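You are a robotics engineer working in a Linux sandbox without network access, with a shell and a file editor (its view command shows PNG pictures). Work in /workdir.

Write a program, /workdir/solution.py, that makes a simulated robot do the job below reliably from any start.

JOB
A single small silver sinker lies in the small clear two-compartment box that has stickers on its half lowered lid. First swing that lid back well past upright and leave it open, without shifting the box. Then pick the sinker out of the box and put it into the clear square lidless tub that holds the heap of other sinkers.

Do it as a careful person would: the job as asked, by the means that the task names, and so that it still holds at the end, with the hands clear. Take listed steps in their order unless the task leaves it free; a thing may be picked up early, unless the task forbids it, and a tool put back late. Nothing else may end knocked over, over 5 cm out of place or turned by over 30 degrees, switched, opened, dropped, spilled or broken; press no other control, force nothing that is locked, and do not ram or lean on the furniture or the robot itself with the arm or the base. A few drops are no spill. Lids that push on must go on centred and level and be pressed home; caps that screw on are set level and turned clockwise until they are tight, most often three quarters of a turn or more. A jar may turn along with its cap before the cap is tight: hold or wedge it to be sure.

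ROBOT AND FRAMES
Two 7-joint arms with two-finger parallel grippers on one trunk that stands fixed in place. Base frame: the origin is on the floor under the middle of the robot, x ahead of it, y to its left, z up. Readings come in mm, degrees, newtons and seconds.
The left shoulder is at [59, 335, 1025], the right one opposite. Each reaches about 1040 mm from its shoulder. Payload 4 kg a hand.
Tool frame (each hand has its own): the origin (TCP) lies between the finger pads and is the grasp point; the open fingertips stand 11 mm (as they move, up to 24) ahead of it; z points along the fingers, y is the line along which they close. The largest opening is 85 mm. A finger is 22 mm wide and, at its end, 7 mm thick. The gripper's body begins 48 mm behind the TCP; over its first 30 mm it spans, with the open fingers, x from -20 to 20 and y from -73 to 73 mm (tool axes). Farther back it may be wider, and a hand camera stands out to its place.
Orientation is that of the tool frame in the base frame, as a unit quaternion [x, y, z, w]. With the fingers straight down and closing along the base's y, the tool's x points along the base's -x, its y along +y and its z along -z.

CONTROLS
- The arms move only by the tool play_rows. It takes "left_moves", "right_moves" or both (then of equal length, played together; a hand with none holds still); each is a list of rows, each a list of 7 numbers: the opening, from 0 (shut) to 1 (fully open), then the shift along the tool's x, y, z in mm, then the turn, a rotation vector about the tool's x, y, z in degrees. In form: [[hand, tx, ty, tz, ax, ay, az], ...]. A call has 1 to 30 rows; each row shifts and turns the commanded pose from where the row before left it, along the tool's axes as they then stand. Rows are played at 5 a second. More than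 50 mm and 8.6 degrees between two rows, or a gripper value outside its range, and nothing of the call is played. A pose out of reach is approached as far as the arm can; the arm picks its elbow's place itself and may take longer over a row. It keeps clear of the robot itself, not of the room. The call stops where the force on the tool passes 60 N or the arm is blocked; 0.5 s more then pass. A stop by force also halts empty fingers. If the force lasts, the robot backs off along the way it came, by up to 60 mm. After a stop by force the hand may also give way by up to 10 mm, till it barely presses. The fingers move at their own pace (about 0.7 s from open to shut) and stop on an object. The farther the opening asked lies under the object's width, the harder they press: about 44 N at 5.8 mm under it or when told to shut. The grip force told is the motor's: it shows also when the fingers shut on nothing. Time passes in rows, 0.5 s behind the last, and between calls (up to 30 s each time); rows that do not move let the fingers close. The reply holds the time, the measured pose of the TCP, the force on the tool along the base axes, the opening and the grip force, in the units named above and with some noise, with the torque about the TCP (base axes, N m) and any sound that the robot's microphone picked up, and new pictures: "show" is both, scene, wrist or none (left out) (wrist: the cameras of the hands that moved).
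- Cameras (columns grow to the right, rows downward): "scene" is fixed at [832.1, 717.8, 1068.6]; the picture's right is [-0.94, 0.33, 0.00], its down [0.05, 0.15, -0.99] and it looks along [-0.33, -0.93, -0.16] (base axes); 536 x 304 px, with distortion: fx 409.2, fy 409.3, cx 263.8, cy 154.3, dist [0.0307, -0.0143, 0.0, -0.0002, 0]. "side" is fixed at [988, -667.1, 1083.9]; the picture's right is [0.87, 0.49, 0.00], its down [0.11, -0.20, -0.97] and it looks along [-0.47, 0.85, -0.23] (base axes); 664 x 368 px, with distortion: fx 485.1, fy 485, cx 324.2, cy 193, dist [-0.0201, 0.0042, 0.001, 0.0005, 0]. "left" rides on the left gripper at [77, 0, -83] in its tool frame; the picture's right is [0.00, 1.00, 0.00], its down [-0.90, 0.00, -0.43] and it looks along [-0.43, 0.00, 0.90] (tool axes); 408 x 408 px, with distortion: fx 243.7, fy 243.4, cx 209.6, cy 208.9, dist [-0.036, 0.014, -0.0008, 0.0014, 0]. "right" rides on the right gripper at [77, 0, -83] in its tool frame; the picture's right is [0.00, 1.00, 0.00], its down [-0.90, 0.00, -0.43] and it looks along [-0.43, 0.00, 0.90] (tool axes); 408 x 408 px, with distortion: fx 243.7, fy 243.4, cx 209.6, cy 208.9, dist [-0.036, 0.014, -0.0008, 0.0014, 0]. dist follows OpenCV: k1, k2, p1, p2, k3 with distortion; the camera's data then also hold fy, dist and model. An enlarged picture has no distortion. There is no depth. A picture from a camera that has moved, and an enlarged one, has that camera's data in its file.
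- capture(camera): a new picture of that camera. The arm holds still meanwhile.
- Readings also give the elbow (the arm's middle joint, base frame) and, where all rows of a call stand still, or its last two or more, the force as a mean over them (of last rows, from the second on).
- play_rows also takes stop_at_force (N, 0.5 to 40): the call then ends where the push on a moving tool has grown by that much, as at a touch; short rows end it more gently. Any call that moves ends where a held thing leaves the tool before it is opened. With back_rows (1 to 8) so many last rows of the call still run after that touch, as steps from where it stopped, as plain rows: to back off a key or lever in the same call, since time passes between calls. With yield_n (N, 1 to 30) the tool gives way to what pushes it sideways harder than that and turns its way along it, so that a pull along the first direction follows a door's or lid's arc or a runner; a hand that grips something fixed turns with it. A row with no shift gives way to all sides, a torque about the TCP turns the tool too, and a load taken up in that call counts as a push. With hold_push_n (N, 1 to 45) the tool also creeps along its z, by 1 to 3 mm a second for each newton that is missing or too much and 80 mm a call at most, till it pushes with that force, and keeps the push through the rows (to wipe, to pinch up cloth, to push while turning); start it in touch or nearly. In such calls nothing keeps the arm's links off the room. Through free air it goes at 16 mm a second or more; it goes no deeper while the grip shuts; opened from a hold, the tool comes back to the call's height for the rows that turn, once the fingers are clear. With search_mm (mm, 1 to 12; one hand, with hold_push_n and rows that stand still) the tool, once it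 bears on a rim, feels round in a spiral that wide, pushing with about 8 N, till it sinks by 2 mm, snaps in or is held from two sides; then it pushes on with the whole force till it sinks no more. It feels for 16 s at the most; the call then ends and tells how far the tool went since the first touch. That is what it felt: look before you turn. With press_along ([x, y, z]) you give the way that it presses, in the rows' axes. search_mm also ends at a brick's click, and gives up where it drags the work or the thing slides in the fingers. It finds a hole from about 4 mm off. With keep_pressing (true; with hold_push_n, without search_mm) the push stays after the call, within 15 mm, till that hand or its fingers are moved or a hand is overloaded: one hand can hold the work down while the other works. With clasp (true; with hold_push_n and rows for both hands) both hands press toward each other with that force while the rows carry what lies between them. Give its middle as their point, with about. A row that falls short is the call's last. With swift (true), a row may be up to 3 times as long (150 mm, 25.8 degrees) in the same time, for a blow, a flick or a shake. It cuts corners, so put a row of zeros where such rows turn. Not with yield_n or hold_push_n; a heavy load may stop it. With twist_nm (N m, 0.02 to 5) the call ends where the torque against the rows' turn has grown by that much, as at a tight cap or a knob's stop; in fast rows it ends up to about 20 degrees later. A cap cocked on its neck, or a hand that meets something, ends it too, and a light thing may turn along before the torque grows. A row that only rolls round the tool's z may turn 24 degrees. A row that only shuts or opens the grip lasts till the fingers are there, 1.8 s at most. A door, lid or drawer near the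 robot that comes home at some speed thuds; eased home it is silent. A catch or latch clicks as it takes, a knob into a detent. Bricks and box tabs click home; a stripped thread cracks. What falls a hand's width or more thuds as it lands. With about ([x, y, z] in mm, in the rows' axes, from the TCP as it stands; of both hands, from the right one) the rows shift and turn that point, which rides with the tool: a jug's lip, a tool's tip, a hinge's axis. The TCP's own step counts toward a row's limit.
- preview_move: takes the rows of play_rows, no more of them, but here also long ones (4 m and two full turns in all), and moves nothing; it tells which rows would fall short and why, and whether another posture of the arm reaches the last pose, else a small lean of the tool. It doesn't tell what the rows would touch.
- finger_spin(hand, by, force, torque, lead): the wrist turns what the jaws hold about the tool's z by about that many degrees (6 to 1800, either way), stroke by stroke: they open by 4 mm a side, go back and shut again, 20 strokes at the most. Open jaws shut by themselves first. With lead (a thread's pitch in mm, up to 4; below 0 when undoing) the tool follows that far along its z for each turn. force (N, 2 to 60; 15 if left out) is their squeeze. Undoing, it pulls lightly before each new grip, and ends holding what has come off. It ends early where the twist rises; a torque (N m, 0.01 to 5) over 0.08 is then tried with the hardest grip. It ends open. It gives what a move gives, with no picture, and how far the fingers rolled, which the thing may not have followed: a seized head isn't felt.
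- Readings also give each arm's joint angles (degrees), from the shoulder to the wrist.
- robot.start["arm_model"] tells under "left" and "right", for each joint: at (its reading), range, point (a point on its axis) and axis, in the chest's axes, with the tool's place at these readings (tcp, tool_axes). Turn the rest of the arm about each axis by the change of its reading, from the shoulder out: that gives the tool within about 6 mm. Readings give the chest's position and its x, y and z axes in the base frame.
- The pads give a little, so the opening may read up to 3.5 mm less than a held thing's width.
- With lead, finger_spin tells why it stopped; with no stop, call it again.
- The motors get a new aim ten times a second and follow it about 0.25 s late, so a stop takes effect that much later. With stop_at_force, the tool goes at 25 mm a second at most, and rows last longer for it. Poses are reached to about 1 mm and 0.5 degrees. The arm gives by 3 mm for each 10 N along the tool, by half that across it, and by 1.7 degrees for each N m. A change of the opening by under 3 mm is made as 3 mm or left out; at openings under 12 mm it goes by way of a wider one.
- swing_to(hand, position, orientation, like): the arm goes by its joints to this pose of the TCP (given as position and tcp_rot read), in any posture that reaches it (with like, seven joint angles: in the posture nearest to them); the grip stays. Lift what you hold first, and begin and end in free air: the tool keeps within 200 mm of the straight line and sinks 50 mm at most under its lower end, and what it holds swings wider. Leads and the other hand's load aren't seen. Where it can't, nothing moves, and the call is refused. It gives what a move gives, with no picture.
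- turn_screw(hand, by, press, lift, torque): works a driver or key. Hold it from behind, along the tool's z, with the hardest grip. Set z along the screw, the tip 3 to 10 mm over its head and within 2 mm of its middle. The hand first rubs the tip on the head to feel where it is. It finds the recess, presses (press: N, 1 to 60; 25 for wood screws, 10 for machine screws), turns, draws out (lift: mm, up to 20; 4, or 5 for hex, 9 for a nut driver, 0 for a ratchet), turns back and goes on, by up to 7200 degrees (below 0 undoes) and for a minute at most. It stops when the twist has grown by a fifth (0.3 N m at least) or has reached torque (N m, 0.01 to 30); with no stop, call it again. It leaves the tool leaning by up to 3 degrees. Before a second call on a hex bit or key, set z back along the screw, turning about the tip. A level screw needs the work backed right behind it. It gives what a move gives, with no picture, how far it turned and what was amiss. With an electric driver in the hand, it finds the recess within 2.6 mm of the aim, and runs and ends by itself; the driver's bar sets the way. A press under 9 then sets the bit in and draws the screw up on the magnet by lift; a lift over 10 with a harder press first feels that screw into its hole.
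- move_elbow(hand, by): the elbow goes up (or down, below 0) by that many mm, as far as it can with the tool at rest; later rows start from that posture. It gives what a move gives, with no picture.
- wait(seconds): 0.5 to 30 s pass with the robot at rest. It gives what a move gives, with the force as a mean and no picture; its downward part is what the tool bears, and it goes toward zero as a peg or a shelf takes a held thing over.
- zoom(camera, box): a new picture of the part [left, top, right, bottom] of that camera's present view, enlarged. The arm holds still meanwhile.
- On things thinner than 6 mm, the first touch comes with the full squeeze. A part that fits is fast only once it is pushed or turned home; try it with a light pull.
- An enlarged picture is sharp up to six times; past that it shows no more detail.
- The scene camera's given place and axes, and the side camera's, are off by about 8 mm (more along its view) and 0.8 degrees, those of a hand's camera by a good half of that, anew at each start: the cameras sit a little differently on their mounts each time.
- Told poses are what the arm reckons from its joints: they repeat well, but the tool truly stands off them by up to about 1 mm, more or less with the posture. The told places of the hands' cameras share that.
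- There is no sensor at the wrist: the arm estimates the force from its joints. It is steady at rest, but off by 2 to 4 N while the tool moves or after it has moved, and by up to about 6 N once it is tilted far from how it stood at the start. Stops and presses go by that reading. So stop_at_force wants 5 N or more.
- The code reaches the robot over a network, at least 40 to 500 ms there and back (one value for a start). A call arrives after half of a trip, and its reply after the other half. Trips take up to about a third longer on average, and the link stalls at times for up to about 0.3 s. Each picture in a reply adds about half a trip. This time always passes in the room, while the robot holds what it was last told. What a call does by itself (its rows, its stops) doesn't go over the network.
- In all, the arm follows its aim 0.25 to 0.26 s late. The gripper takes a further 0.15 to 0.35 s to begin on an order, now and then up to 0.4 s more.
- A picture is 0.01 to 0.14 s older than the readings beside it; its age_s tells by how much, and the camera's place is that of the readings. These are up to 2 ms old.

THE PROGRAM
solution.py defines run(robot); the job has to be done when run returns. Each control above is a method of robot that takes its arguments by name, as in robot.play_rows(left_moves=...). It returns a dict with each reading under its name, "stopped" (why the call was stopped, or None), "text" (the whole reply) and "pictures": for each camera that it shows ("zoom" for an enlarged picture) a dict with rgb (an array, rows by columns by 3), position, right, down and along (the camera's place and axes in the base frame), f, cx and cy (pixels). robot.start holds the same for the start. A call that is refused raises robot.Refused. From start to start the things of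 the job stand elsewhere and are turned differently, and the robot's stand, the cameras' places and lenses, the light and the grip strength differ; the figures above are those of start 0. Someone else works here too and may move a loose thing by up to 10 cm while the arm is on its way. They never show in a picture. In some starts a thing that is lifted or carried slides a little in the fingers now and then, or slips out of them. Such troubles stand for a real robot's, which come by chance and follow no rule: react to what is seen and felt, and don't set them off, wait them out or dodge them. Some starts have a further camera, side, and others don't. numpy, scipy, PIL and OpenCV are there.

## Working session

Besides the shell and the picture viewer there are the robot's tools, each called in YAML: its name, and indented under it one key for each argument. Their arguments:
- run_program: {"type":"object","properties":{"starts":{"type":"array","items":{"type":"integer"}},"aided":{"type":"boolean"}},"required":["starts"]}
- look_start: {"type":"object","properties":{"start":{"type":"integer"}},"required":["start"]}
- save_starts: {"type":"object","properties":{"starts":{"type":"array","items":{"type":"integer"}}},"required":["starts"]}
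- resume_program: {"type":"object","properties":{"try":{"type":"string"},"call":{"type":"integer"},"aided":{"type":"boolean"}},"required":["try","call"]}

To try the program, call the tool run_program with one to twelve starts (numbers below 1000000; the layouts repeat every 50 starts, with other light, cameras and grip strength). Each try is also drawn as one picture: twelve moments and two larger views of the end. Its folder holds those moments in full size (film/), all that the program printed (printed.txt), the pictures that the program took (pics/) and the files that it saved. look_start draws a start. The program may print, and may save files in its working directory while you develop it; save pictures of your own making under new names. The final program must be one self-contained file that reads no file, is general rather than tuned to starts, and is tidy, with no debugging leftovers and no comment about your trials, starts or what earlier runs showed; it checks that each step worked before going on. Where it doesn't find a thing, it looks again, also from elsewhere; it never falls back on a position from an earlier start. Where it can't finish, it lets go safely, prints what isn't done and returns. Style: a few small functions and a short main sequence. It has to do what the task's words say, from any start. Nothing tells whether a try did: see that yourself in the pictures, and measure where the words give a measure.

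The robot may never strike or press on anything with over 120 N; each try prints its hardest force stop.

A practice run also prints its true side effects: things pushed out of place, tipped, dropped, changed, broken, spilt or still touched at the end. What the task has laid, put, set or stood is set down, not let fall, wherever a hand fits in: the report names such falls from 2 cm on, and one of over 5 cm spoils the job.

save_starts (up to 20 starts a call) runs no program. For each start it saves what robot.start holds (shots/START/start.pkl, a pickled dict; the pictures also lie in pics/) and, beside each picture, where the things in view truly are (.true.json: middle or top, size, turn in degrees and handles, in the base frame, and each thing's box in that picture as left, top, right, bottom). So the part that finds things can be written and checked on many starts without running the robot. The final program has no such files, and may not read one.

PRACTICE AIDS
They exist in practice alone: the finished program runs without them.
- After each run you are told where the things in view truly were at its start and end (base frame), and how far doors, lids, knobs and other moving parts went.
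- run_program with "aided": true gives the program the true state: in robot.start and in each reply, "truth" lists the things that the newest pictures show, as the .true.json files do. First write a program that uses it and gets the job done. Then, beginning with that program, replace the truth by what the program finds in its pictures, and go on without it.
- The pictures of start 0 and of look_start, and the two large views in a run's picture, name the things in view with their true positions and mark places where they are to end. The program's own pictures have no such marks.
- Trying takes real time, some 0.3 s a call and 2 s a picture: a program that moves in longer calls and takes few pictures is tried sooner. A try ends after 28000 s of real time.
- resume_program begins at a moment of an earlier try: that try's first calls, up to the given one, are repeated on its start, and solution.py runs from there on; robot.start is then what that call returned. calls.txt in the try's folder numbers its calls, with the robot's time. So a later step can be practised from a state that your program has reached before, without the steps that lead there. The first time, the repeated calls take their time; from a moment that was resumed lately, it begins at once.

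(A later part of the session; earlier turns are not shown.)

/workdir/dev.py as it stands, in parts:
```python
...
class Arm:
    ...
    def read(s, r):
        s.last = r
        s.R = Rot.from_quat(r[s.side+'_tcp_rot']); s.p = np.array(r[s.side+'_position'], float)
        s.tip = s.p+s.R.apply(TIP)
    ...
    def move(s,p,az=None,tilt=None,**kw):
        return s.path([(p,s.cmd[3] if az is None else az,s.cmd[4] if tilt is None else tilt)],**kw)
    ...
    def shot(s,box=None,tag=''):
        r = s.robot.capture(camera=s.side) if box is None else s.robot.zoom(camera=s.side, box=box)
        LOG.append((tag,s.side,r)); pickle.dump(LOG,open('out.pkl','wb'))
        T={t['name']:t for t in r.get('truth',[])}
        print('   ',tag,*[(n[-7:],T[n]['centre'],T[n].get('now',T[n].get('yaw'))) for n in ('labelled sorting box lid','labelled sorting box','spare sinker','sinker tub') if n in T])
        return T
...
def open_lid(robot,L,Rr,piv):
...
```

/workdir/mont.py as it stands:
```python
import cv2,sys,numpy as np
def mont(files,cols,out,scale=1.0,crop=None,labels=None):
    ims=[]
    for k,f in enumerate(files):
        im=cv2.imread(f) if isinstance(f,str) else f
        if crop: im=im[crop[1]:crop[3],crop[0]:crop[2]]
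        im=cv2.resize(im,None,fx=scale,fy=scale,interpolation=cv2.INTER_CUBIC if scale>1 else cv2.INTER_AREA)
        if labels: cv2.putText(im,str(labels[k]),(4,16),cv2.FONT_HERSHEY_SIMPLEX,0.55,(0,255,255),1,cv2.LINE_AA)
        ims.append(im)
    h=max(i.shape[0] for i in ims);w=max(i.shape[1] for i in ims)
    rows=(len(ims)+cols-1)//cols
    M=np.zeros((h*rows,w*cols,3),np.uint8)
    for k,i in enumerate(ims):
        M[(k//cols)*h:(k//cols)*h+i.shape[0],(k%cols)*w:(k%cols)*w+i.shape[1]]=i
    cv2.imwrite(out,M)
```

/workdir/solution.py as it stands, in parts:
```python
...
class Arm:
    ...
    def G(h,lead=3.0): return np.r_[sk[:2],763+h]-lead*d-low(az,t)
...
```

run_program:
  starts: [34,3]
  aided: true

```text
start 34: the program ran to its end; ended at 69 s after 53 calls; force stops 0; side effects: none; picture: runs/005_start34/film.png
truly, at the start (base frame, mm): labelled sorting box lid middle [817.0, 120.0, 826.0], turned to 44.9 degrees (shut 0.0, open 182.0); spare sinker middle [800.0, 87.0, 767.0], turned -90.0 degrees; sinker tub middle [771.0, -287.0, 778.0], turned 72.0 degrees; sinker middle [722.0, -290.0, 767.0], turned 111.0 degrees; sinker middle [730.0, -268.0, 767.0], turned 61.0 degrees; sinker middle [743.0, -289.0, 767.0], turned 84.0 degrees; sinker middle [739.0, -303.0, 767.0], turned -32.0 degrees; sinker middle [750.0, -264.0, 767.0], turned -75.0 degrees; sinker middle [751.0, -283.0, 767.0], turned -91.0 degrees; sinker middle [759.0, -262.0, 767.0], turned -95.0 degrees; sinker middle [749.0, -315.0, 767.0], turned 32.0 degrees; sinker middle [761.0, -282.0, 767.0], turned 57.0 degrees; sinker middle [758.0, -296.0, 767.0], turned -27.0 degrees; sinker middle [770.0, -263.0, 767.0], turned -123.0 degrees; sinker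 middle [754.0, -328.0, 767.0], turned -51.0 degrees; sinker middle [765.0, -308.0, 767.0], turned 13.0 degrees
truly, at the end (base frame, mm): labelled sorting box lid middle [892.0, 109.0, 795.0], turned to 167.0 degrees (shut 0.0, open 182.0); spare sinker middle [791.0, 107.0, 767.0], turned -120.0 degrees; sinker tub middle [771.0, -287.0, 778.0], turned 72.0 degrees; labelled sorting box middle [801.0, 117.0, 775.0], turned -95.0 degrees; white bottle cap middle [990.0, 0.0, 766.0], turned -90.0 degrees; mobile phone middle [936.0, -106.0, 764.0], turned -84.0 degrees; steel rod middle [1088.0, 19.0, 762.0], turned -87.0 degrees; pliers handle middle [1082.0, -7.0, 765.0], turned to 0.0 degrees (shut 0.0, open 28.0); small lime float middle [1059.0, 249.0, 818.0], turned 130.0 degrees; wooden float middle [1046.0, 276.0, 821.0], turned -79.0 degrees; flat-nosed pliers middle [1082.0, -21.0, 764.0], turned -90.0 degrees; lime barrel float middle [1051.0, 271.0, 808.0], turned -81.0 degrees; orange float middle [1059.0, 261.0, 801.0], turned -103.0 degrees; wooden float middle [1051.0, 298.0, 820.0], turned -63.0 degrees; orange float middle [1049.0, 298.0, 807.0], turned -85.0 degrees; swivel bag middle [1065.0, -104.0, 774.0], turned 5.0 degrees
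truly, parts that move: labelled sorting box lid turns from 0 (shut) to 182 (open) degrees: 44.9 at the start, 44.9 to 167 on the way, 167 at the end; pliers handle turns from 0 (shut) to 28 (open) degrees: 0 at the start, 0 to 0 on the way, 0 at the end; swivel box lid turns from 0 (shut) to 182 (open) degrees: -0 at the start, -0 to -0 on the way, -0 at the end
.3 -0.1 10.2] 0.17 56.5 elb 14.7 [-1.2, -0.4, 1.3] 27.3 0.1 ["right joints allow a turn about the tool's z of: [170.0, -180.0]", "stopped in row 8 (right hand): the force on the tool changed by as much as was asked; the commanded pose now lies on the row's line, as far along as the tool got"]
floor at 763.1950111337949
right tip [805.5  90.8 767.3] err [-0.7  0.3 -1. ] 0.08 57.4 elb 15.7 [-1.1, -1.0, 0.6] 27.3 0.0 ["right joints allow a turn about the tool's z of: [170.0, -180.0]"]
right tip [805.8  90.1 768.5] err [-1.  -0.1 -0.6] 0.17 58.4 elb 15.6 [-1.2, -0.3, 0.7] 27.3 0.0 ["right joints allow a turn about the tool's z of: [170.0, -180.0]"]
right tip [806.   90.2 768.9] err [-1.3 -0.4  0.2] 0.16 59.2 elb 15.6 [-1.3, -0.5, 0.8] 27.7 0.0 ["right joints allow a turn about the tool's z of: [170.0, -180.0]"]
right tip [806.4  91.1 768. ] err [-1.1  0.2  0.1] 0.12 60.0 elb 14.9 [-1.6, -1.9, 1.3] 27.7 0.1 ["right joints allow a turn about the tool's z of: [170.0, -180.0]"]
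    ready ('box lid', [890.0, 118.0, 802.0], 158.8) ('ing box', [799.0, 118.0, 775.0], -90.0) (' sinker', [800.0, 86.0, 767.0], -90.0) ('ker tub', [771.0, -287.0, 778.0], 72.0)
right grip [806.4  91.1 768.1] [-1.4, -1.4, 1.8] 7.0 22.3 None
    shut ('box lid', [889.0, 119.0, 802.0], 158.8) ('ing box', [798.0, 121.0, 775.0], -91.0) (' sinker', [797.0, 85.0, 767.0], -153.0) ('ker tub', [771.0, -287.0, 778.0], 72.0)
right tip [805.7  90.2 781.8] err [-0.5 -0.3 -0.5] 0.12 63.8 elb 15.0 [-0.6, -0.5, -1.1] 7.0 22.0 ["right joints allow a turn about the tool's z of: [170.0, -180.0]"]
    lifted ('box lid', [889.0, 119.0, 802.0], 158.8) ('ing box', [798.0, 121.0, 775.0], -91.0) (' sinker', [796.0, 84.0, 781.0], -153.0) ('ker tub', [771.0, -287.0, 778.0], 72.0)
right tip [805.2  90.3 767.9] err [-1.  -0.2 -0.4] 0.12 65.3 elb 16.3 [-0.2, -1.3, 1.2] 7.0 22.3 ["right joints allow a turn about the tool's z of: [170.0, -180.0]"]
right grip [805.2  90.4 768.1] [0.3, -1.5, 1.4] 27.7 0.1 None
    released ('box lid', [889.0, 118.0, 802.0], 158.9) ('ing box', [798.0, 118.0, 775.0], -90.0) (' sinker', [799.0, 75.0, 767.0], -153.0) ('ker tub', [771.0, -287.0, 778.0], 72.0)
right tip [804.9  90.4 825.5] err [-1.3 -0.1 -1.8] 0.08 68.7 elb 7.3 [-0.6, -0.9, -0.8] 28.5 0.0 ["right joints allow a turn about the tool's z of: [170.0, -180.0]"]
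    end ('box lid', [892.0, 109.0, 795.0], 167.0) ('ing box', [801.0, 117.0, 775.0], -95.0) (' sinker', [791.0, 107.0, 767.0], -120.0) ('ker tub', [771.0, -287.0, 778.0], 72.0)

start 3: the program ran to its end; ended at 86 s after 53 calls; force stops 0; side effects: box left was pushed out of place; box left is still touched; picture: runs/005_start3/film.png
truly, at the start (base frame, mm): labelled sorting box lid middle [817.0, 20.0, 826.0], turned to 44.9 degrees (shut 0.0, open 182.0); spare sinker middle [800.0, -13.0, 767.0], turned -90.0 degrees; sinker tub middle [821.0, -143.0, 778.0], turned -169.0 degrees
truly, at the end (base frame, mm): labelled sorting box lid middle [889.0, 17.0, 858.0], turned to 162.4 degrees (shut 0.0, open 182.0); spare sinker middle [802.0, -17.0, 826.0], turned -158.0 degrees; sinker tub middle [821.0, -143.0, 778.0], turned -169.0 degrees; labelled sorting box middle [798.0, 19.0, 834.0], turned -91.0 degrees; sinker middle [814.0, -93.0, 767.0], turned -140.0 degrees; sinker middle [795.0, -101.0, 767.0], turned -87.0 degrees; sinker middle [822.0, -100.0, 767.0], turned 64.0 degrees; sinker middle [807.0, -103.0, 767.0], turned -17.0 degrees; sinker middle [835.0, -99.0, 767.0], turned 116.0 degrees; sinker middle [812.0, -113.0, 767.0], turned 5.0 degrees; sinker middle [789.0, -114.0, 767.0], turned 174.0 degrees; sinker middle [827.0, -112.0, 767.0], turned -141.0 degrees; sinker middle [849.0, -110.0, 767.0], turned 115.0 degrees; sinker middle [839.0, -115.0, 767.0], turned -102.0 degrees; sinker middle [805.0, -124.0, 767.0], turned -173.0 degrees; sinker middle [787.0, -127.0, 767.0], turned -8.0 degrees
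truly, parts that move: labelled sorting box lid turns from 0 (shut) to 182 (open) degrees: 44.9 at the start, 44.8 to 162.4 on the way, 162.4 at the end
0.4  0.7 10. ] 0.52 68.3 elb 16.9 [0.2, -1.0, 0.0] 27.7 0.1 ["right joints allow a turn about the tool's z of: [170.0, -180.0]", "stopped in row 8 (right hand): the force on the tool changed by as much as was asked; the commanded pose now lies on the row's line, as far along as the tool got"]
floor at 763.0195565456846
right tip [806.3 -10.7 766.7] err [-0.6 -0.8 -0.2] 0.38 69.5 elb 17.8 [0.0, -0.9, -1.3] 27.7 0.0 ["right joints allow a turn about the tool's z of: [170.0, -180.0]"]
right tip [806.5  -9.1 766.2] err [-1.1  0.1 -0.6] 0.05 70.7 elb 14.6 [-0.6, 0.7, -0.5] 27.4 0.1 ["right joints allow a turn about the tool's z of: [170.0, -180.0]"]
right tip [808.  -10.7 766.6] err [-0.1 -0.7 -0.6] 0.05 72.0 elb 13.8 [-0.7, 0.6, -0.7] 27.4 0.0 ["right joints allow a turn about the tool's z of: [170.0, -180.0]"]
right tip [807.4  -9.8 766.7] err [ 0.3 -0.5 -0.6] 0.05 73.0 elb 14.1 [-0.5, 1.0, -1.2] 27.4 0.1 ["right joints allow a turn about the tool's z of: [170.0, -180.0]"]
    ready ('box lid', [891.0, 19.0, 801.0], 160.9) ('ing box', [800.0, 20.0, 776.0], -90.0) (' sinker', [801.0, -13.0, 768.0], -90.0) ('ker tub', [821.0, -143.0, 778.0], -169.0)
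right grip [807.3  -9.7 767.5] [-0.8, 1.1, -0.7] 7.6 36.8 None
    shut ('box lid', [889.0, 17.0, 799.0], 161.7) ('ing box', [797.0, 19.0, 775.0], -91.0) (' sinker', [801.0, -12.0, 767.0], -158.0) ('ker tub', [821.0, -143.0, 778.0], -169.0)
right tip [805.9 -10.1 779.6] err [-1.1 -0.2 -1.2] 0.11 77.8 elb 13.3 [0.2, 0.9, -0.2] 7.6 36.6 ["right joints allow a turn about the tool's z of: [170.0, -180.0]"]
    lifted ('box lid', [889.0, 17.0, 799.0], 162.3) ('ing box', [797.0, 19.0, 775.0], -91.0) (' sinker', [801.0, -14.0, 780.0], -158.0) ('ker tub', [821.0, -143.0, 778.0], -169.0)
right tip [806.4 -10.6 767.4] err [-0.6 -0.6  0.6] 0.05 80.7 elb 15.5 [-0.4, 0.0, 5.1] 7.6 36.5 ["right joints allow a turn about the tool's z of: [170.0, -180.0]"]
right grip [807.2 -10.4 767.3] [0.2, -1.3, 1.8] 27.7 0.0 None
    released ('box lid', [890.0, 18.0, 800.0], 162.4) ('ing box', [798.0, 19.0, 776.0], -91.0) (' sinker', [803.0, -16.0, 768.0], -158.0) ('ker tub', [821.0, -143.0, 778.0], -169.0)
right tip [806.1 -11.  826. ] err [-0.8 -1.   0.2] 0.14 85.3 elb 1.2 [0.2, -1.4, -0.2] 27.4 0.0 ["right joints allow a turn about the tool's z of: [170.0, -170.0]"]
    end ('box lid', [889.0, 17.0, 858.0], 162.4) ('ing box', [798.0, 19.0, 834.0], -91.0) (' sinker', [802.0, -17.0, 826.0], -158.0) ('ker tub', [821.0, -143.0, 778.0], -169.0)
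```

```bash
cd /workdir; sed -i 's/"right joints allow[^"]*"//' runs/005*/printed.txt; sed -e 's/"[a-z]* joints allow[^"]*"//' runs/005_start3/printed.txt | cut -c1-190 | sed -n '10,38p'; python3 - <<'E'
import pickle
from mont import mont
ims=[];lab=[]
for d in('runs/005_start34','runs/005_start3'):
    for tag,side,r in pickle.load(open(d+'/out.pkl','rb')):
        if tag in('hold','under','above2z','ready','shut','lifted','released','end'):
            ims.append(list(r['pictures'].values())[0]['rgb'][:,:,::-1].copy());lab.append(tag)
mont(ims,4,'v/a.png',0.85,labels=lab)
E
```

```text
    fr ('box lid', [817.0, 20.0, 826.0], 44.9) (' sinker', [800.0, -13.0, 767.0], -90.0) ('ker tub', [821.0, -143.0, 778.0], -169.0)
right grip [ 540.4 -190.3 1030.6] [-0.3, 0.4, 1.6] 30.0 0.0 None
    f30 ('box lid', [817.0, 20.0, 826.0], 44.9) (' sinker', [800.0, -13.0, 767.0], -90.0) ('ker tub', [821.0, -143.0, 778.0], -169.0)
right tip [739.  -37.9 858.3] err [0.1 0.4 0.5] 0.14 24.0 elb 77.4 [0.2, 0.2, -0.2] 0.0 29.7 []
    prehold ('box lid', [817.0, 20.0, 826.0], 44.9) ('ing box', [799.0, 20.0, 775.0], -90.0) (' sinker', [800.0, -13.0, 767.0], -90.0) ('ker tub', [821.0, -143.0, 778.0], -169.0)
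right tip [759.4  -8.1 806.2] err [0.5 0.1 0.4] 0.06 26.1 elb 72.0 [-0.5, 2.9, 2.1] 0.0 29.4 []
right tip [759.9  -8.7 797.8] err [ 1.  -0.4 10. ] 0.46 28.8 elb 72.5 [0.5, 1.9, 2.1] 0.0 27.0 [, "stopped in row 9 (right hand): the force on the tool changed by as much as was asked; the c
right tip [760.1  -8.5 797.6] err [0.2 0.2 3.8] 0.32 29.9 elb 72.3 [0.8, 1.2, 5.3] 0.0 26.3 []
    hold ('box lid', [817.0, 20.0, 826.0], 44.9) ('ing box', [800.0, 20.0, 775.0], -90.0) (' sinker', [801.0, -12.0, 767.0], -90.0) ('ker tub', [821.0, -143.0, 778.0], -169.0)
left tip [685.9  89.3 919.5] err [-0.1 -0.7 -0.5] 0.27 32.9 elb 105.2 [-0.1, -0.1, -1.5] 0.0 29.5 []
    box ('box lid', [817.0, 20.0, 826.0], 44.9) ('ing box', [800.0, 20.0, 775.0], -90.0) (' sinker', [801.0, -12.0, 767.0], -90.0) ('ker tub', [821.0, -143.0, 778.0], -169.0)
left tip [745.   49.6 857.9] err [-0.4 -0.4 -1.2] 0.23 35.2 elb 93.5 [0.2, 0.2, -0.5] 0.0 29.5 []
left tip [777.8  49.6 825.5] err [-0.1 -0.4 -1. ] 0.28 37.9 elb 87.4 [0.2, -1.6, -1.3] 0.0 29.8 []
    under ('box lid', [817.0, 20.0, 826.0], 44.8) ('ing box', [800.0, 20.0, 775.0], -90.0) (' sinker', [801.0, -13.0, 767.0], -90.0) ('ker tub', [821.0, -143.0, 778.0], -169.0)
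left tip [854.3  50.  862.8] err [-0.4  0.  -0.8] 0.28 42.9 elb 67.9 [-1.0, 0.6, -0.9] 0.0 29.5 []
    lid100 ('box lid', [859.0, 20.0, 835.0], 99.5) ('ing box', [800.0, 20.0, 775.0], -90.0) (' sinker', [801.0, -13.0, 767.0], -90.0) ('ker tub', [821.0, -143.0, 778.0], -169.0)
left tip [914.1  49.7 815.6] err [-0.9 -0.3 -1.3] 0.28 47.6 elb 50.8 [0.5, 0.6, -1.4] 0.0 29.5 []
    lid160 ('box lid', [891.0, 20.0, 800.0], 160.6) ('ing box', [800.0, 20.0, 775.0], -90.0) (' sinker', [801.0, -13.0, 767.0], -90.0) ('ker tub', [821.0, -143.0, 778.0], -169.0)
left tip [883.9  59.5 863.9] err [-0.2 -0.2 -1.7] 0.21 50.3 elb 60.3 [0.5, 0.7, -0.6] 0.0 29.1 []
left tip [715.1  90.  918.7] err [-0.9 -0.  -1.3] 0.1 52.5 elb 87.7 [0.6, -0.7, -1.2] 0.0 29.9 []
    open ('box lid', [891.0, 20.0, 800.0], 160.7) ('ing box', [800.0, 20.0, 775.0], -90.0) (' sinker', [801.0, -13.0, 767.0], -90.0) ('ker tub', [821.0, -143.0, 778.0], -169.0)
right tip [758.9  -8.5 837.2] err [-1.2  0.  -0.4] 0.25 54.4 elb 71.7 [0.6, 1.1, -0.9] 0.0 29.4 []
    letgo ('box lid', [890.0, 19.0, 800.0], 160.7) ('ing box', [799.0, 20.0, 775.0], -90.0) (' sinker', [799.0, -13.0, 767.0], -90.0) ('ker tub', [821.0, -143.0, 778.0], -169.0)
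left tip [ 480.7  330.  1029.1] err [ 0.7 -0.  -0.9] 0.29 58.4 elb 113.0 [0.7, -0.5, -0.7] 0.0 29.7 []
23.51555059032998 15
right tip [779.1 -22.4 867. ] err [-0.9  0.6  0.5] 0.44 60.5 elb 42.3 [0.6, -1.0, -0.4] 28.1 0.1 []
    above ('box lid', [890.0, 19.0, 800.0], 160.7) ('ing box', [799.0, 20.0, 775.0], -90.0) (' sinker', [799.0, -13.0, 767.0], -90.0) ('ker tub', [821.0, -143.0, 778.0], -169.0)
right tip [806.5  -9.9 805.7] err [-0.5  0.1 -0.1] 0.23 62.8 elb 9.9 [-0.1, -0.3, -1.7] 28.1 0.1 []
    above2z ('box lid', [890.0, 19.0, 800.0], 160.7) ('ing box', [799.0, 20.0, 775.0], -90.0) (' sinker', [799.0, -13.0, 767.0], -90.0) ('ker tub', [821.0, -143.0, 778.0], -169.0)
```

View /workdir/v/a.png

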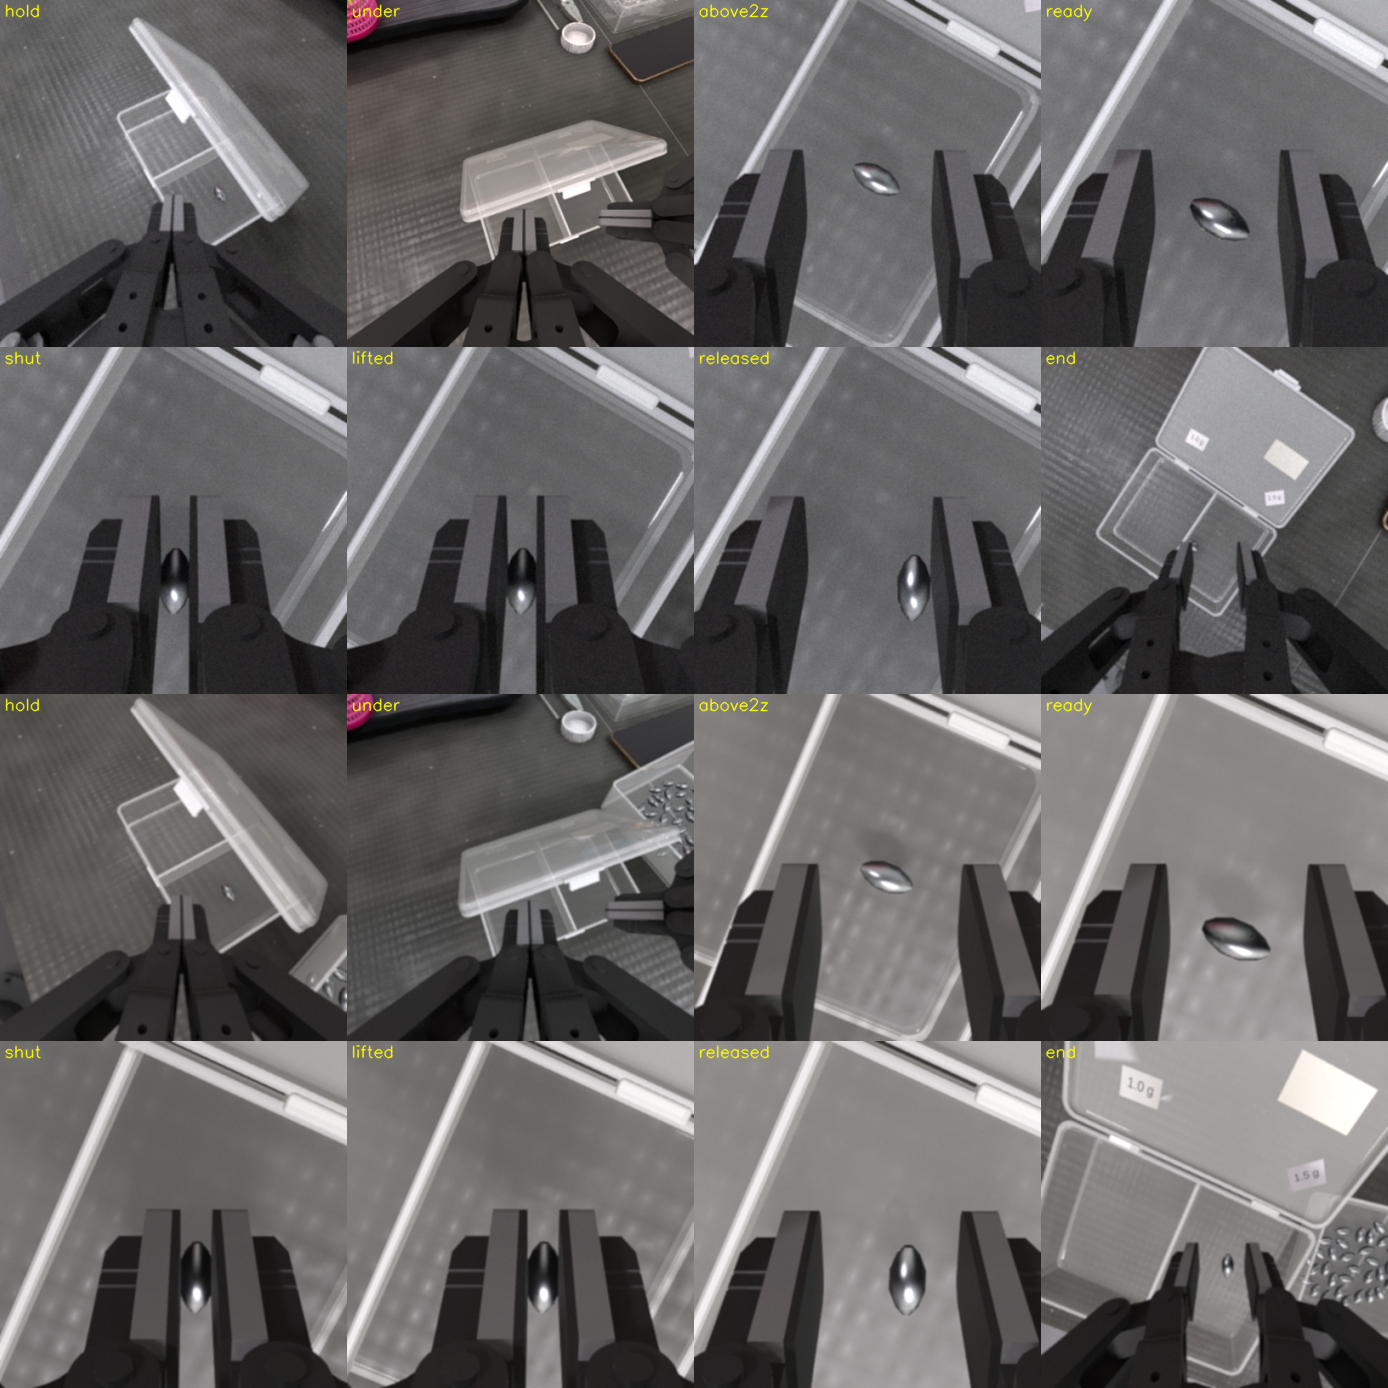

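View /workdir/runs/005_start3/film.png

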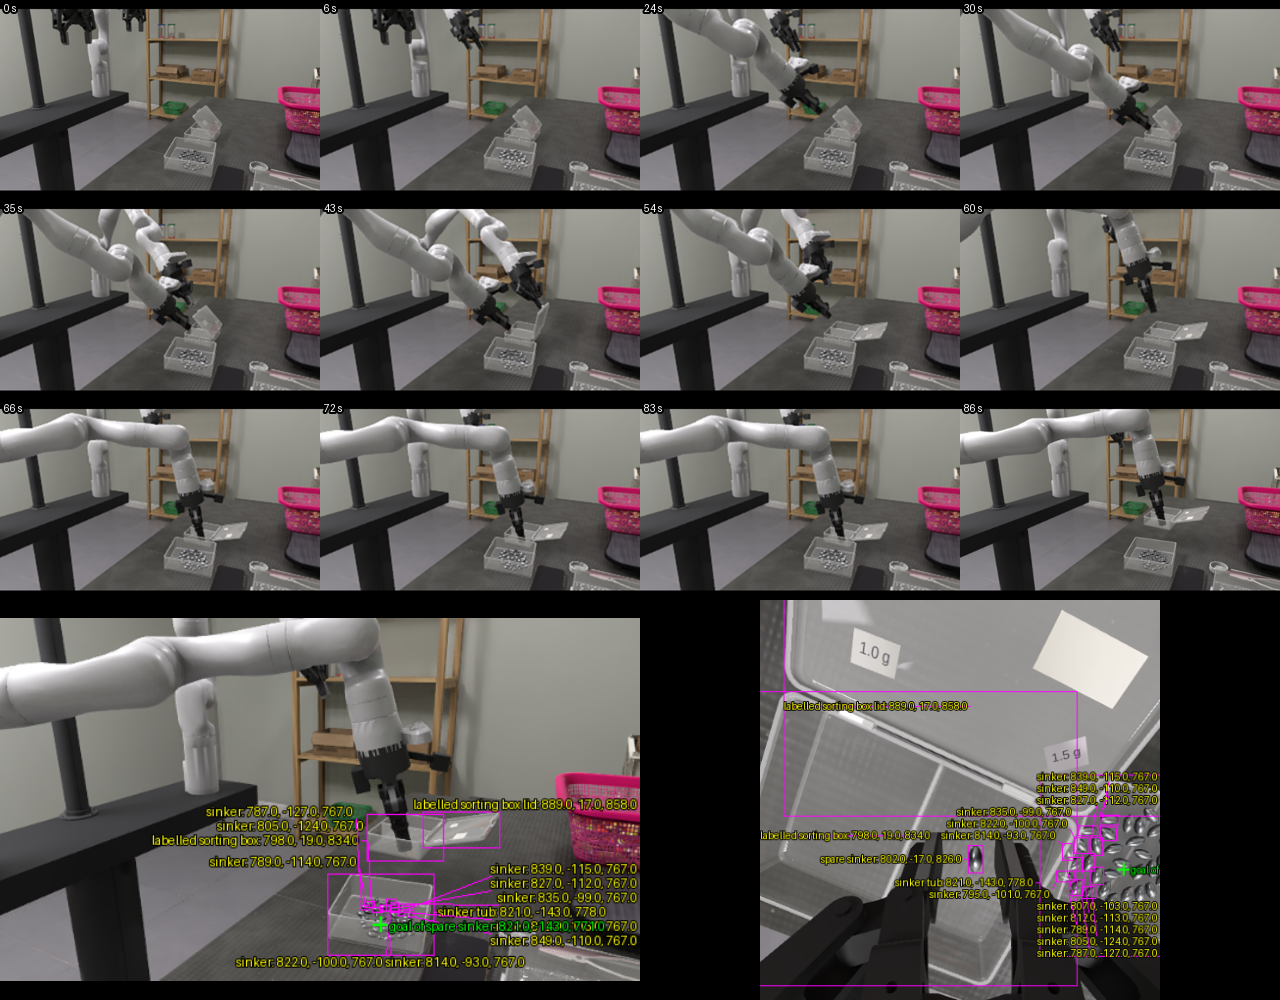

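```bash
cd /workdir; python3 - <<'E'
import pickle
from mont import mont
ims=[];lab=[]
for d in('runs/005_start34','runs/005_start3'):
    for tag,side,r in pickle.load(open(d+'/out.pkl','rb')):
        if tag in('fl','fr','f30','survey'):
            ims.append(list(r['pictures'].values())[0]['rgb'][:,:,::-1].copy());lab.append(tag)
mont(ims,4,'v/a.png',0.8,labels=lab)
E
```

```text
(no output)
```

View /workdir/v/a.png

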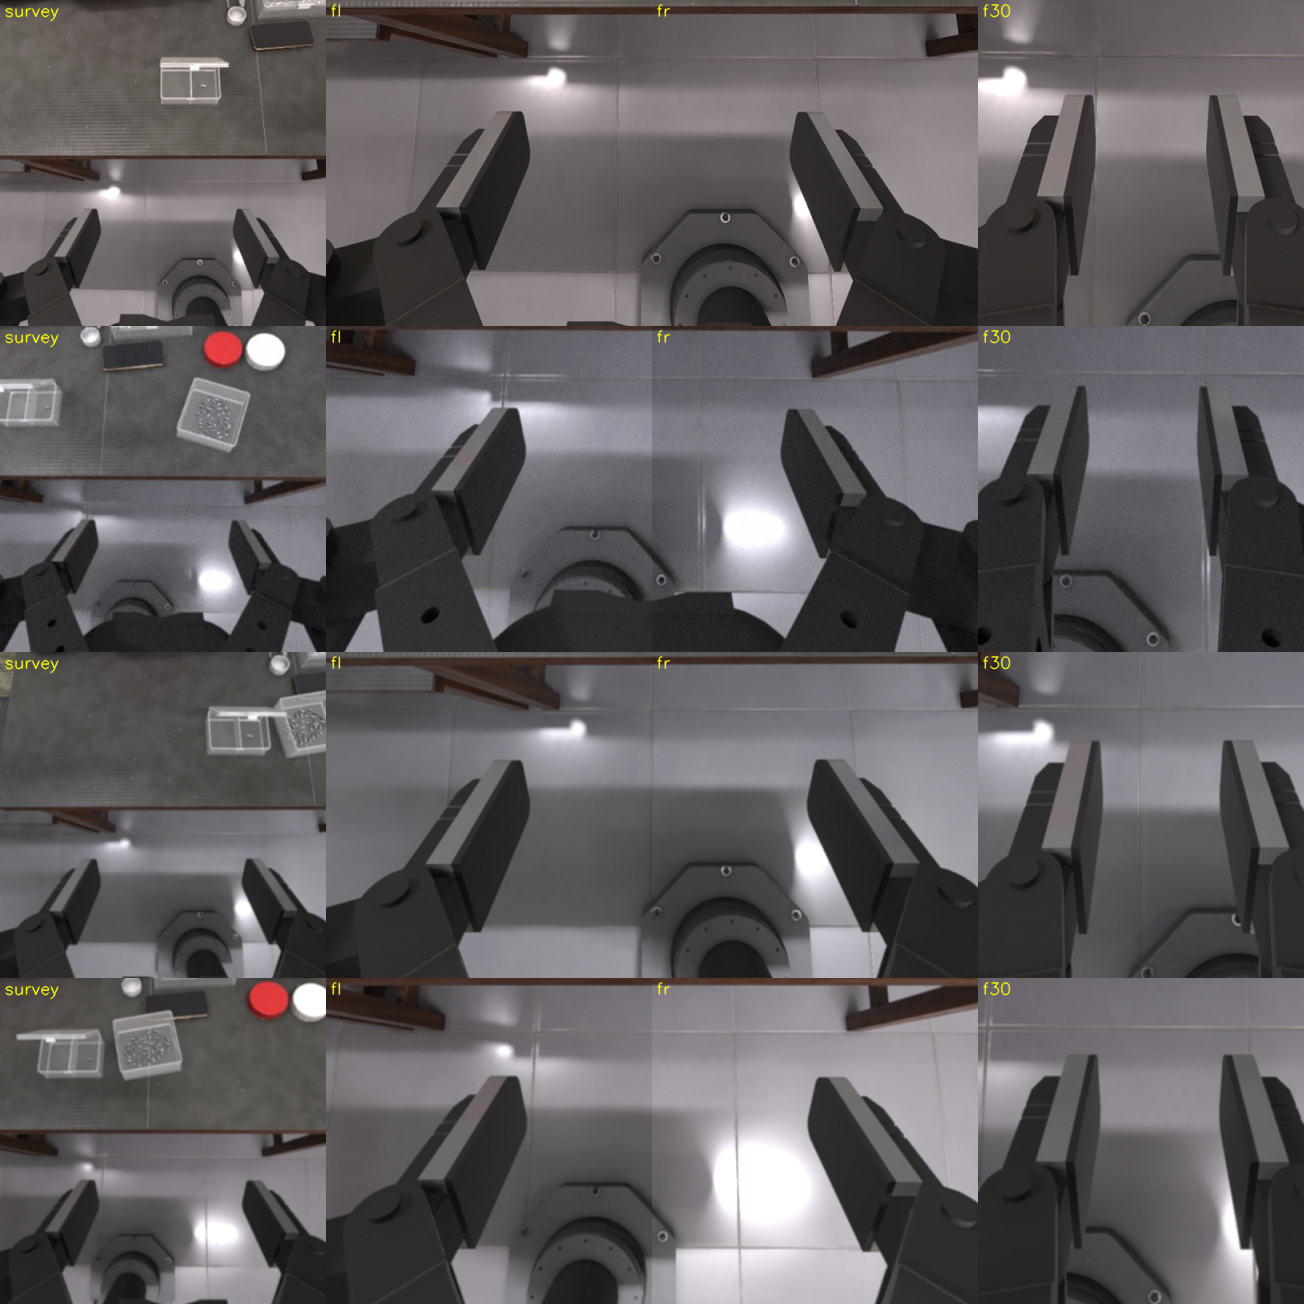

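```bash
cd /workdir; cat > calib_dev.py <<'E'
import numpy as np, cv2, pickle, glob
from scipy.spatial.transform import Rotation as Rot
from scipy.ndimage import map_coordinates
from scipy.optimize import least_squares
np.set_printoptions(suppress=True,precision=2,linewidth=200)
def tipz(gap): return 24.2 - 57.15*(1-np.sqrt(1-((gap/2-5)/57.15)**2))
def proj(pic,Rc,pc,P):
    q=(P-pc)@Rc; x,y=q[...,0]/q[...,2],q[...,1]/q[...,2]
    if 'dist' in pic:
        k1,k2,p1,p2,k3=pic['dist']; r=x*x+y*y; k=1+r*(k1+r*(k2+r*k3))
        x,y=x*k+2*p1*x*y+p2*(r+2*x*x), y*k+p1*(r+2*y*y)+2*p2*x*y
    return np.stack([pic['f']*x+pic['cx'],pic.get('fy',pic['f'])*y+pic['cy']],-1)
def mount(r,side,pic):
    R=Rot.from_quat(r[side+'_tcp_rot']).as_matrix()
    return R.T@np.stack([pic['right'],pic['down'],pic['along']],1), R.T@(pic['position']-r[side+'_position'])
M0=dict(ax=-11.,ay=0.,bz=0.,cx=11.,cy=1.3,dy=7.5,ez=37.5)
def edges(gap,m):
    g,t=gap/2,tipz(gap); P=[];N=[];I=[]
    def seg(a,b,n,k,i):
        for s in(1,-1):
            f=np.array([1,s,1.])
            for w in np.linspace(0,1,k): P.append((np.array(a)*(1-w)+np.array(b)*w)*f);N.append(np.array(n)*f);I.append(i)
    seg([m['ax'],g+m['ay'],t-34],[m['ax'],g+m['ay'],t-7],[-1,0,0],10,0)
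    seg([-6,g+m['ay'],t+m['bz']],[6,g+m['ay'],t+m['bz']],[0,0,1],8,1)
    seg([m['cx'],g+m['cy'],t-34],[m['cx'],g+m['cy'],t-7],[0,1,0],10,2)
    seg([m['cx'],g+m['dy'],t-34],[m['cx'],g+m['dy'],t-14],[0,-1,0],8,3)
    seg([m['cx'],g+2.8,t-m['ez']],[m['cx'],g+6,t-m['ez']],[0,0,1],4,4)
    T={0:[0,0,1],1:[1,0,0],2:[0,0,1],3:[0,0,1],4:[0,1,0]}
    return np.array(P),np.array(N),np.array([T[i] for i in I]),np.array(I)
def samp(im,uv): return map_coordinates(im,[uv[...,1],uv[...,0]],order=1,mode='nearest')
def normals(pic,Rc,pc,P,N,T):
    uv=proj(pic,Rc,pc,P); t=proj(pic,Rc,pc,P+T*.1)-uv; n=np.stack([-t[:,1],t[:,0]],1); n/=np.linalg.norm(n,axis=1)[:,None]
    n*=np.sign(((proj(pic,Rc,pc,P+N*.1)-uv)*n).sum(1))[:,None]
    return uv,n
def fit(r,side,pic,m=M0,gap=None,sr=0.3):
    Rc,pc=mount(r,side,pic); gap=r[side+'_finger_gap'] if gap is None else gap
    P,N,T,I=edges(gap,m); z=pic['f']/243.7
    g=cv2.GaussianBlur(pic['rgb'].astype(np.float32).mean(2),(0,0),0.7*z); lg=np.log(g+10)
    uv,n=normals(pic,Rc,pc,P,N,T)
    a=np.arange(-15,15.1,1.5); G=np.stack(np.meshgrid(a,a,a),-1).reshape(-1,1,3)
    U=proj(pic,Rc,pc+G,P[None])
    sc=np.clip(samp(lg,U+n*3*z)-samp(lg,U-n*3*z),-.3,.6).mean(1)
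    x=np.r_[G[sc.argmax(),0],0,0,0]
    cam=lambda x:(Rot.from_rotvec(x[3:],degrees=True).as_matrix()@Rc,pc+x[:3])
    for rng in(4,2.5,2):
        uv,n=normals(pic,*cam(x),P,N,T); o=np.arange(-rng,rng+.01,.1)*z
        Q=uv[:,None]+n[:,None]*o[None,:,None]
        d=samp(g,Q+n[:,None]*.7*z)-samp(g,Q-n[:,None]*.7*z)
        w=np.maximum(d-0.6*d.max(1,keepdims=True),0)+1e-9; off=(w*o).sum(1)/w.sum(1); tgt=uv+n*off[:,None]; ok=d.max(1)>4
        res=lambda x:np.r_[(((proj(pic,*cam(x),P)-tgt)*n).sum(1)*ok)/z/.3,x[3:]/sr]
        x=least_squares(res,x,loss='soft_l1').x
    e=((proj(pic,*cam(x),P)-tgt)*n).sum(1)/z
    return x,sc.max(),np.array([np.median(e[I==i]) for i in range(5)]),np.median(np.abs(e)),(cam(x),P,tgt,n,ok,I)
if __name__=='__main__':
    ims=[]
    for d in('runs/005_start34','runs/005_start3'):
        for tag,side,r in pickle.load(open(d+'/out.pkl','rb')):
            pic=list(r['pictures'].values())[0]
            if tag in('survey','f30','ready','above','end'):
                x,s,b,e,(c,P,*_)=fit(r,side,pic)
                print(d[-2:],tag,side,mount(r,side,pic)[1],r[side+'_finger_gap'],'|',x,round(s,2),b,round(e,2),c[1])
    X=[]
    for i in range(35):
        r=pickle.load(open(f'shots/{i}/start.pkl','rb'))
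        for side in('left','right'):
            x,s,b,e,_=fit(r,side,r['pictures'][side],gap=85.); X.append(np.r_[x,s,b,e])
    X=np.array(X); print(X.mean(0));print(X.std(0));print(X.min(0));print(X.max(0))
E
python3 calib_dev.py
```

```text
Traceback (most recent call last):
  File "/workdir/calib_dev.py", line 60, in <module>
    x,s,b,e,(c,P,*_)=fit(r,side,pic)
                     ~~~^^^^^^^^^^^^
  File "/workdir/calib_dev.py", line 36, in fit
    Rc,pc=mount(r,side,pic); gap=r[side+'_finger_gap'] if gap is None else gap
          ~~~~~^^^^^^^^^^^^
  File "/workdir/calib_dev.py", line 14, in mount
    R=Rot.from_quat(r[side+'_tcp_rot']).as_matrix()
                    ~^^^^^^^^^^^^^^^^^
KeyError: 'left_tcp_rot'
```

```bash
cd /workdir; python3 - <<'E'
import re
s=open('calib_dev.py').read()
s=s.replace('''    R=Rot.from_quat(r[side+'_tcp_rot']).as_matrix()
    return R.T@np.stack([pic['right'],pic['down'],pic['along']],1), R.T@(pic['position']-r[side+'_position'])''','''    a,b=np.sin(np.radians(25.47)),np.cos(np.radians(25.47))
    return np.array([[0,1,0],[-b,0,-a],[-a,0,b]]).T, np.array([76.85,0,-82.65])''')
s=s.replace("x,s,b,e,(c,P,*_)=fit(r,side,pic)","gap={'survey':85.,'f30':30.,'ready':27.6,'above':28.1,'end':28.}[tag]; x,s,b,e,(c,P,*_)=fit(r,side,pic,gap=gap)").replace("mount(r,side,pic)[1],r[side+'_finger_gap'],","")
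open('calib_dev.py','w').write(s)
import pickle
r=pickle.load(open('runs/005_start3/out.pkl','rb'))[0][2]; print(r.keys(), r['text'])
E
python3 calib_dev.py
```

```text
dict_keys(['stopped', 'text', 'taken', 'truth', 'pictures']) taken
34 survey left | [ 4.8   0.22 -3.03 -0.16  0.1  -0.18] 0.57 [ 0.15  0.1  -0.19 -1.67 -0.12] 0.19 [ 81.65   0.22 -85.68]
34 f30 left | [ 5.69  0.32 -2.43 -0.01 -0.15 -0.18] 0.55 [ 0.09 -0.   -0.59 -1.64  0.03] 0.47 [ 82.54   0.32 -85.08]
34 survey right | [-1.65  3.44 -8.36  0.25 -0.03 -0.08] 0.57 [ 0.25  0.08 -0.11 -1.51 -0.13] 0.18 [ 75.2    3.44 -91.01]
34 f30 right | [-0.6   3.39 -8.64  0.32 -0.13 -0.13] 0.59 [ 0.08  0.02 -0.54 -1.53 -0.08] 0.47 [ 76.25   3.39 -91.29]
34 above right | [-1.15  2.84 -8.53  0.   -0.02 -0.26] 0.57 [ 0.25  0.13 -0.3  -1.37 -0.09] 0.34 [ 75.7    2.84 -91.18]
34 ready right | [-0.5   3.36 -7.87  0.33 -0.3  -0.16] 0.59 [ 0.13 -0.03 -0.56 -1.57  0.03] 0.44 [ 76.35   3.36 -90.52]
34 end right | [-3.05  3.12 -6.74  0.38  0.29 -0.51] 0.59 [ 0.2   0.34 -0.21 -1.55 -0.15] 0.33 [ 73.8    3.12 -89.39]
t3 survey left | [-1.55 -2.    2.44 -0.16  0.51  0.11] 0.58 [ 0.3   0.12 -0.09 -1.59 -0.14] 0.19 [ 75.3   -2.   -80.21]
t3 f30 left | [ 0.01 -1.83  2.66 -0.09 -0.    0.2 ] 0.52 [ 0.05  0.12 -0.54 -1.61 -0.16] 0.42 [ 76.86  -1.83 -79.99]
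t3 survey right | [-3.95 -1.19  3.52  0.17 -0.1  -0.02] 0.57 [ 0.32  0.11 -0.1  -1.58 -0.17] 0.2 [ 72.9   -1.19 -79.13]
t3 f30 right | [-3.73 -1.36  3.78  0.14 -0.1  -0.02] 0.55 [ 0.1   0.04 -0.47 -1.76 -0.05] 0.13 [ 73.12  -1.36 -78.87]
t3 above right | [-3.55 -1.51  3.68  0.07 -0.15 -0.19] 0.57 [ 0.25  0.05 -0.3  -1.48 -0.11] 0.31 [ 73.3   -1.51 -78.97]
t3 ready right | [-2.41 -1.54  3.37  0.18 -0.37 -0.21] 0.58 [ 0.18  0.1  -0.85 -1.5  -0.02] 0.75 [ 74.44  -1.54 -79.28]
t3 end right | [-2.29 -1.48  2.76  0.15 -0.3  -0.23] 0.58 [ 0.23 -0.02 -0.38 -1.31 -0.09] 0.32 [ 74.56  -1.48 -79.89]
[-0.26 -0.18 -0.74 -0.17 -0.24 -0.07  0.53  0.11  0.03 -0.3  -1.65 -0.05  0.23]
[3.06 2.68 4.89 0.25 0.27 0.24 0.03 0.08 0.03 0.08 0.1  0.19 0.04]
[ -5.45  -6.74 -10.65  -0.64  -1.17  -0.8    0.42   0.    -0.12  -0.44  -1.86  -0.35   0.16]
[ 7.43  5.31 11.85  0.53  0.49  0.48  0.58  0.33  0.1  -0.16 -1.38  1.28  0.38]
```

```bash
cd /workdir; cat > calib2.py <<'E'
from calib_dev import *
from scipy.sparse import lil_matrix
m=dict(M0,dy=8.1,cy=1.5)
obs=[];cams={}
for it in range(2):
  obs=[];cams={}
  for d in('runs/005_start34','runs/005_start3'):
    for tag,side,r in pickle.load(open(d+'/out.pkl','rb')):
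        pic=list(r['pictures'].values())[0]
        if tag in('survey','f30','above'):
            gap={'survey':85.,'f30':30.,'above':28.1}[tag]
            x,s,b,e,(c,P,tgt,n,ok,I)=fit(r,side,pic,m,gap=gap); cams.setdefault((d,side),x); obs.append(((d,side),pic,gap,tgt,n,ok,3))
            if it: print(tag,side,x,b)
  for i in range(35):
    r=pickle.load(open(f'shots/{i}/start.pkl','rb'))
    for side in('left','right'):
        pic=r['pictures'][side]; x,s,b,e,(c,P,tgt,n,ok,I)=fit(r,side,pic,m,gap=85.); cams[(i,side)]=x; obs.append(((i,side),pic,85.,tgt,n,ok,1))
  keys=['ax','ay','bz','cx','cy','dy','ez']; ck=list(cams); Rc,pc=mount(0,0,0)
  def res(v):
    mm=dict(zip(keys,v)); X=v[len(keys):].reshape(-1,6); out=[]; E={g:edges(g,mm)[0] for g in(85.,30.,28.1)}
    for k,pic,gap,tgt,n,ok,w in obs:
        x=X[ck.index(k)]
        out.append(((proj(pic,Rot.from_rotvec(x[3:],degrees=True).as_matrix()@Rc,pc+x[:3],E[gap])-tgt)*n).sum(1)*ok/(pic['f']/243.7)/.3*w)
    return np.r_[np.concatenate(out),(X/[3,3,4.5,.35,.35,.35]).ravel(),X[:,3:].mean(0)/.04,(v[0]+v[3])/.02,v[2]/.02]
  v=np.r_[[m[k] for k in keys],np.concatenate([cams[k] for k in ck])]
  nr=len(res(v)); S=lil_matrix((nr,len(v))); S[:,:7]=1
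  for j,o in enumerate(obs): c=7+6*ck.index(o[0]); S[j*80:(j+1)*80,c:c+6]=1
  for j in range(len(v)-7): S[len(obs)*80+j,7+j]=1
  r0=res
  def res2(v): return np.delete(r0(v),[nr-5,nr-4,nr-3])
  keep=np.delete(np.arange(nr),[nr-5,nr-4,nr-3])
  so=least_squares(res2,v,jac_sparsity=S.tocsr()[keep],loss='soft_l1',max_nfev=25)
  m=dict(zip(keys,so.x)); X=so.x[7:].reshape(-1,6); print({k:round(float(x),2) for k,x in m.items()},X.mean(0),X.std(0),np.median(np.abs(so.fun))*.3)
E
time python3 calib2.py
```

```text
{'ax': -10.96, 'ay': -0.0, 'bz': 0.0, 'cx': 10.96, 'cy': 1.38, 'dy': 7.01, 'ez': 37.71} [-0.79 -0.25 -1.18 -0.17  0.11 -0.11] [3.07 2.61 4.9  0.27 0.34 0.27] 0.09877646116477036
survey left [ 4.43  0.22 -3.58 -0.16  0.42 -0.18] [ 0.16  0.2  -0.11 -0.96 -0.21]
f30 left [ 5.51  0.31 -2.66 -0.01 -0.06 -0.19] [ 0.07  0.03 -0.41 -0.77 -0.06]
survey right [-1.97  3.48 -8.8   0.26  0.23 -0.07] [ 0.28  0.17 -0.05 -0.71 -0.23]
f30 right [-0.82  3.46 -8.87  0.33 -0.04 -0.1 ] [ 0.05  0.05 -0.36 -0.63 -0.12]
above right [-1.22  2.9  -8.87  0.02  0.05 -0.24] [ 0.23  0.2  -0.17 -0.48 -0.11]
survey left [-1.89 -2.06  1.9  -0.17  0.84  0.09] [ 0.34  0.24 -0.04 -0.87 -0.22]
f30 left [-0.2  -2.02  2.43 -0.13  0.09  0.12] [ 0.02  0.15 -0.38 -0.7  -0.19]
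survey right [-4.2  -1.24  3.09  0.16  0.14 -0.05] [ 0.34  0.24 -0.04 -0.88 -0.31]
f30 right [-3.9  -1.34  3.44  0.15  0.02 -0.02] [ 0.1   0.1  -0.3  -0.94 -0.07]
above right [-3.61 -1.51  3.29  0.08 -0.05 -0.2 ] [ 0.29  0.14 -0.18 -0.62 -0.14]
{'ax': -10.93, 'ay': -0.02, 'bz': 0.0, 'cx': 10.93, 'cy': 1.4, 'dy': 6.54, 'ez': 37.57} [-0.65 -0.27 -1.   -0.19 -0.   -0.11] [3.05 2.64 4.86 0.26 0.28 0.26] 0.1021266146305005
real	0m19.628s
user	0m18.482s
sys	0m1.255s
```

```bash
cd /workdir; sed -i 's/^        print(s.side,.tip.,s.tip,.err.*/        if VERB: print(s.side,"tip",s.tip,"err",err,r["time"],r[s.side+"_contact_force"],r[s.side+"_finger_gap"],str(r["stopped"])[:60])/; s/^LOG=\[\]/LOG=[]; VERB=False/' dev.py; cat dev.py > solution.py; cat >> solution.py <<'E'
def run(robot):
    T = {t['name']: t for t in robot.start['truth']}
    piv = np.array(T['labelled sorting box lid']['pivot']); tub = np.array(T['sinker tub']['centre'])
    L, Rr = Arm(robot,'left'), Arm(robot,'right')
    for a,y in((L,170),(Rr,-190)): a.move([540,y,1030],0,35)
    open_lid(robot,L,Rr,piv)
    Rr.move([520,-250,950],0,30)
    def box():
        r=robot.capture(camera='left'); t={t['name']:t for t in r['truth']}['labelled sorting box lid']; return np.array(t['pivot'])-[47,0,0],t['axis']
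    L.move(piv+[-47,31,60],-90,0,gap=20)
    for h in (1,10,19):
        for d in ([1,0,0],[-1,0,0],[0,1,0],[0,-1,0]):
            d=np.array(d,float); c,_=box(); base=np.array([c[0],c[1]+31,763+h])
            if d[0]: base[1]=c[1]+14
            L.move(np.r_[base[:2],L.cmd[2]],step=5); L.move(base,step=8)
            L.move(base+d*(30 if d[0] else 24),step=3); c2,ax=box()
            wall=c2+d*(45 if d[0] else 63 if d[1]>0 else 0)
            print('h',h,'dir',d,'box moved',c2-c,ax,'outer wall/divider middle from tip',round(float((wall-L.tip)@d),1),'gap',L.last['left_finger_gap'])
            L.move(L.cmd[:3]-d*8,step=4)
    L.move(L.cmd[:3]+[0,0,60])
    Rr.move(L.tip+[0,-170,-20],90,70); Rr.shot(tag='side'); Rr.shot([120,120,288,288],tag='side')
E
```

```text
(no output)
```

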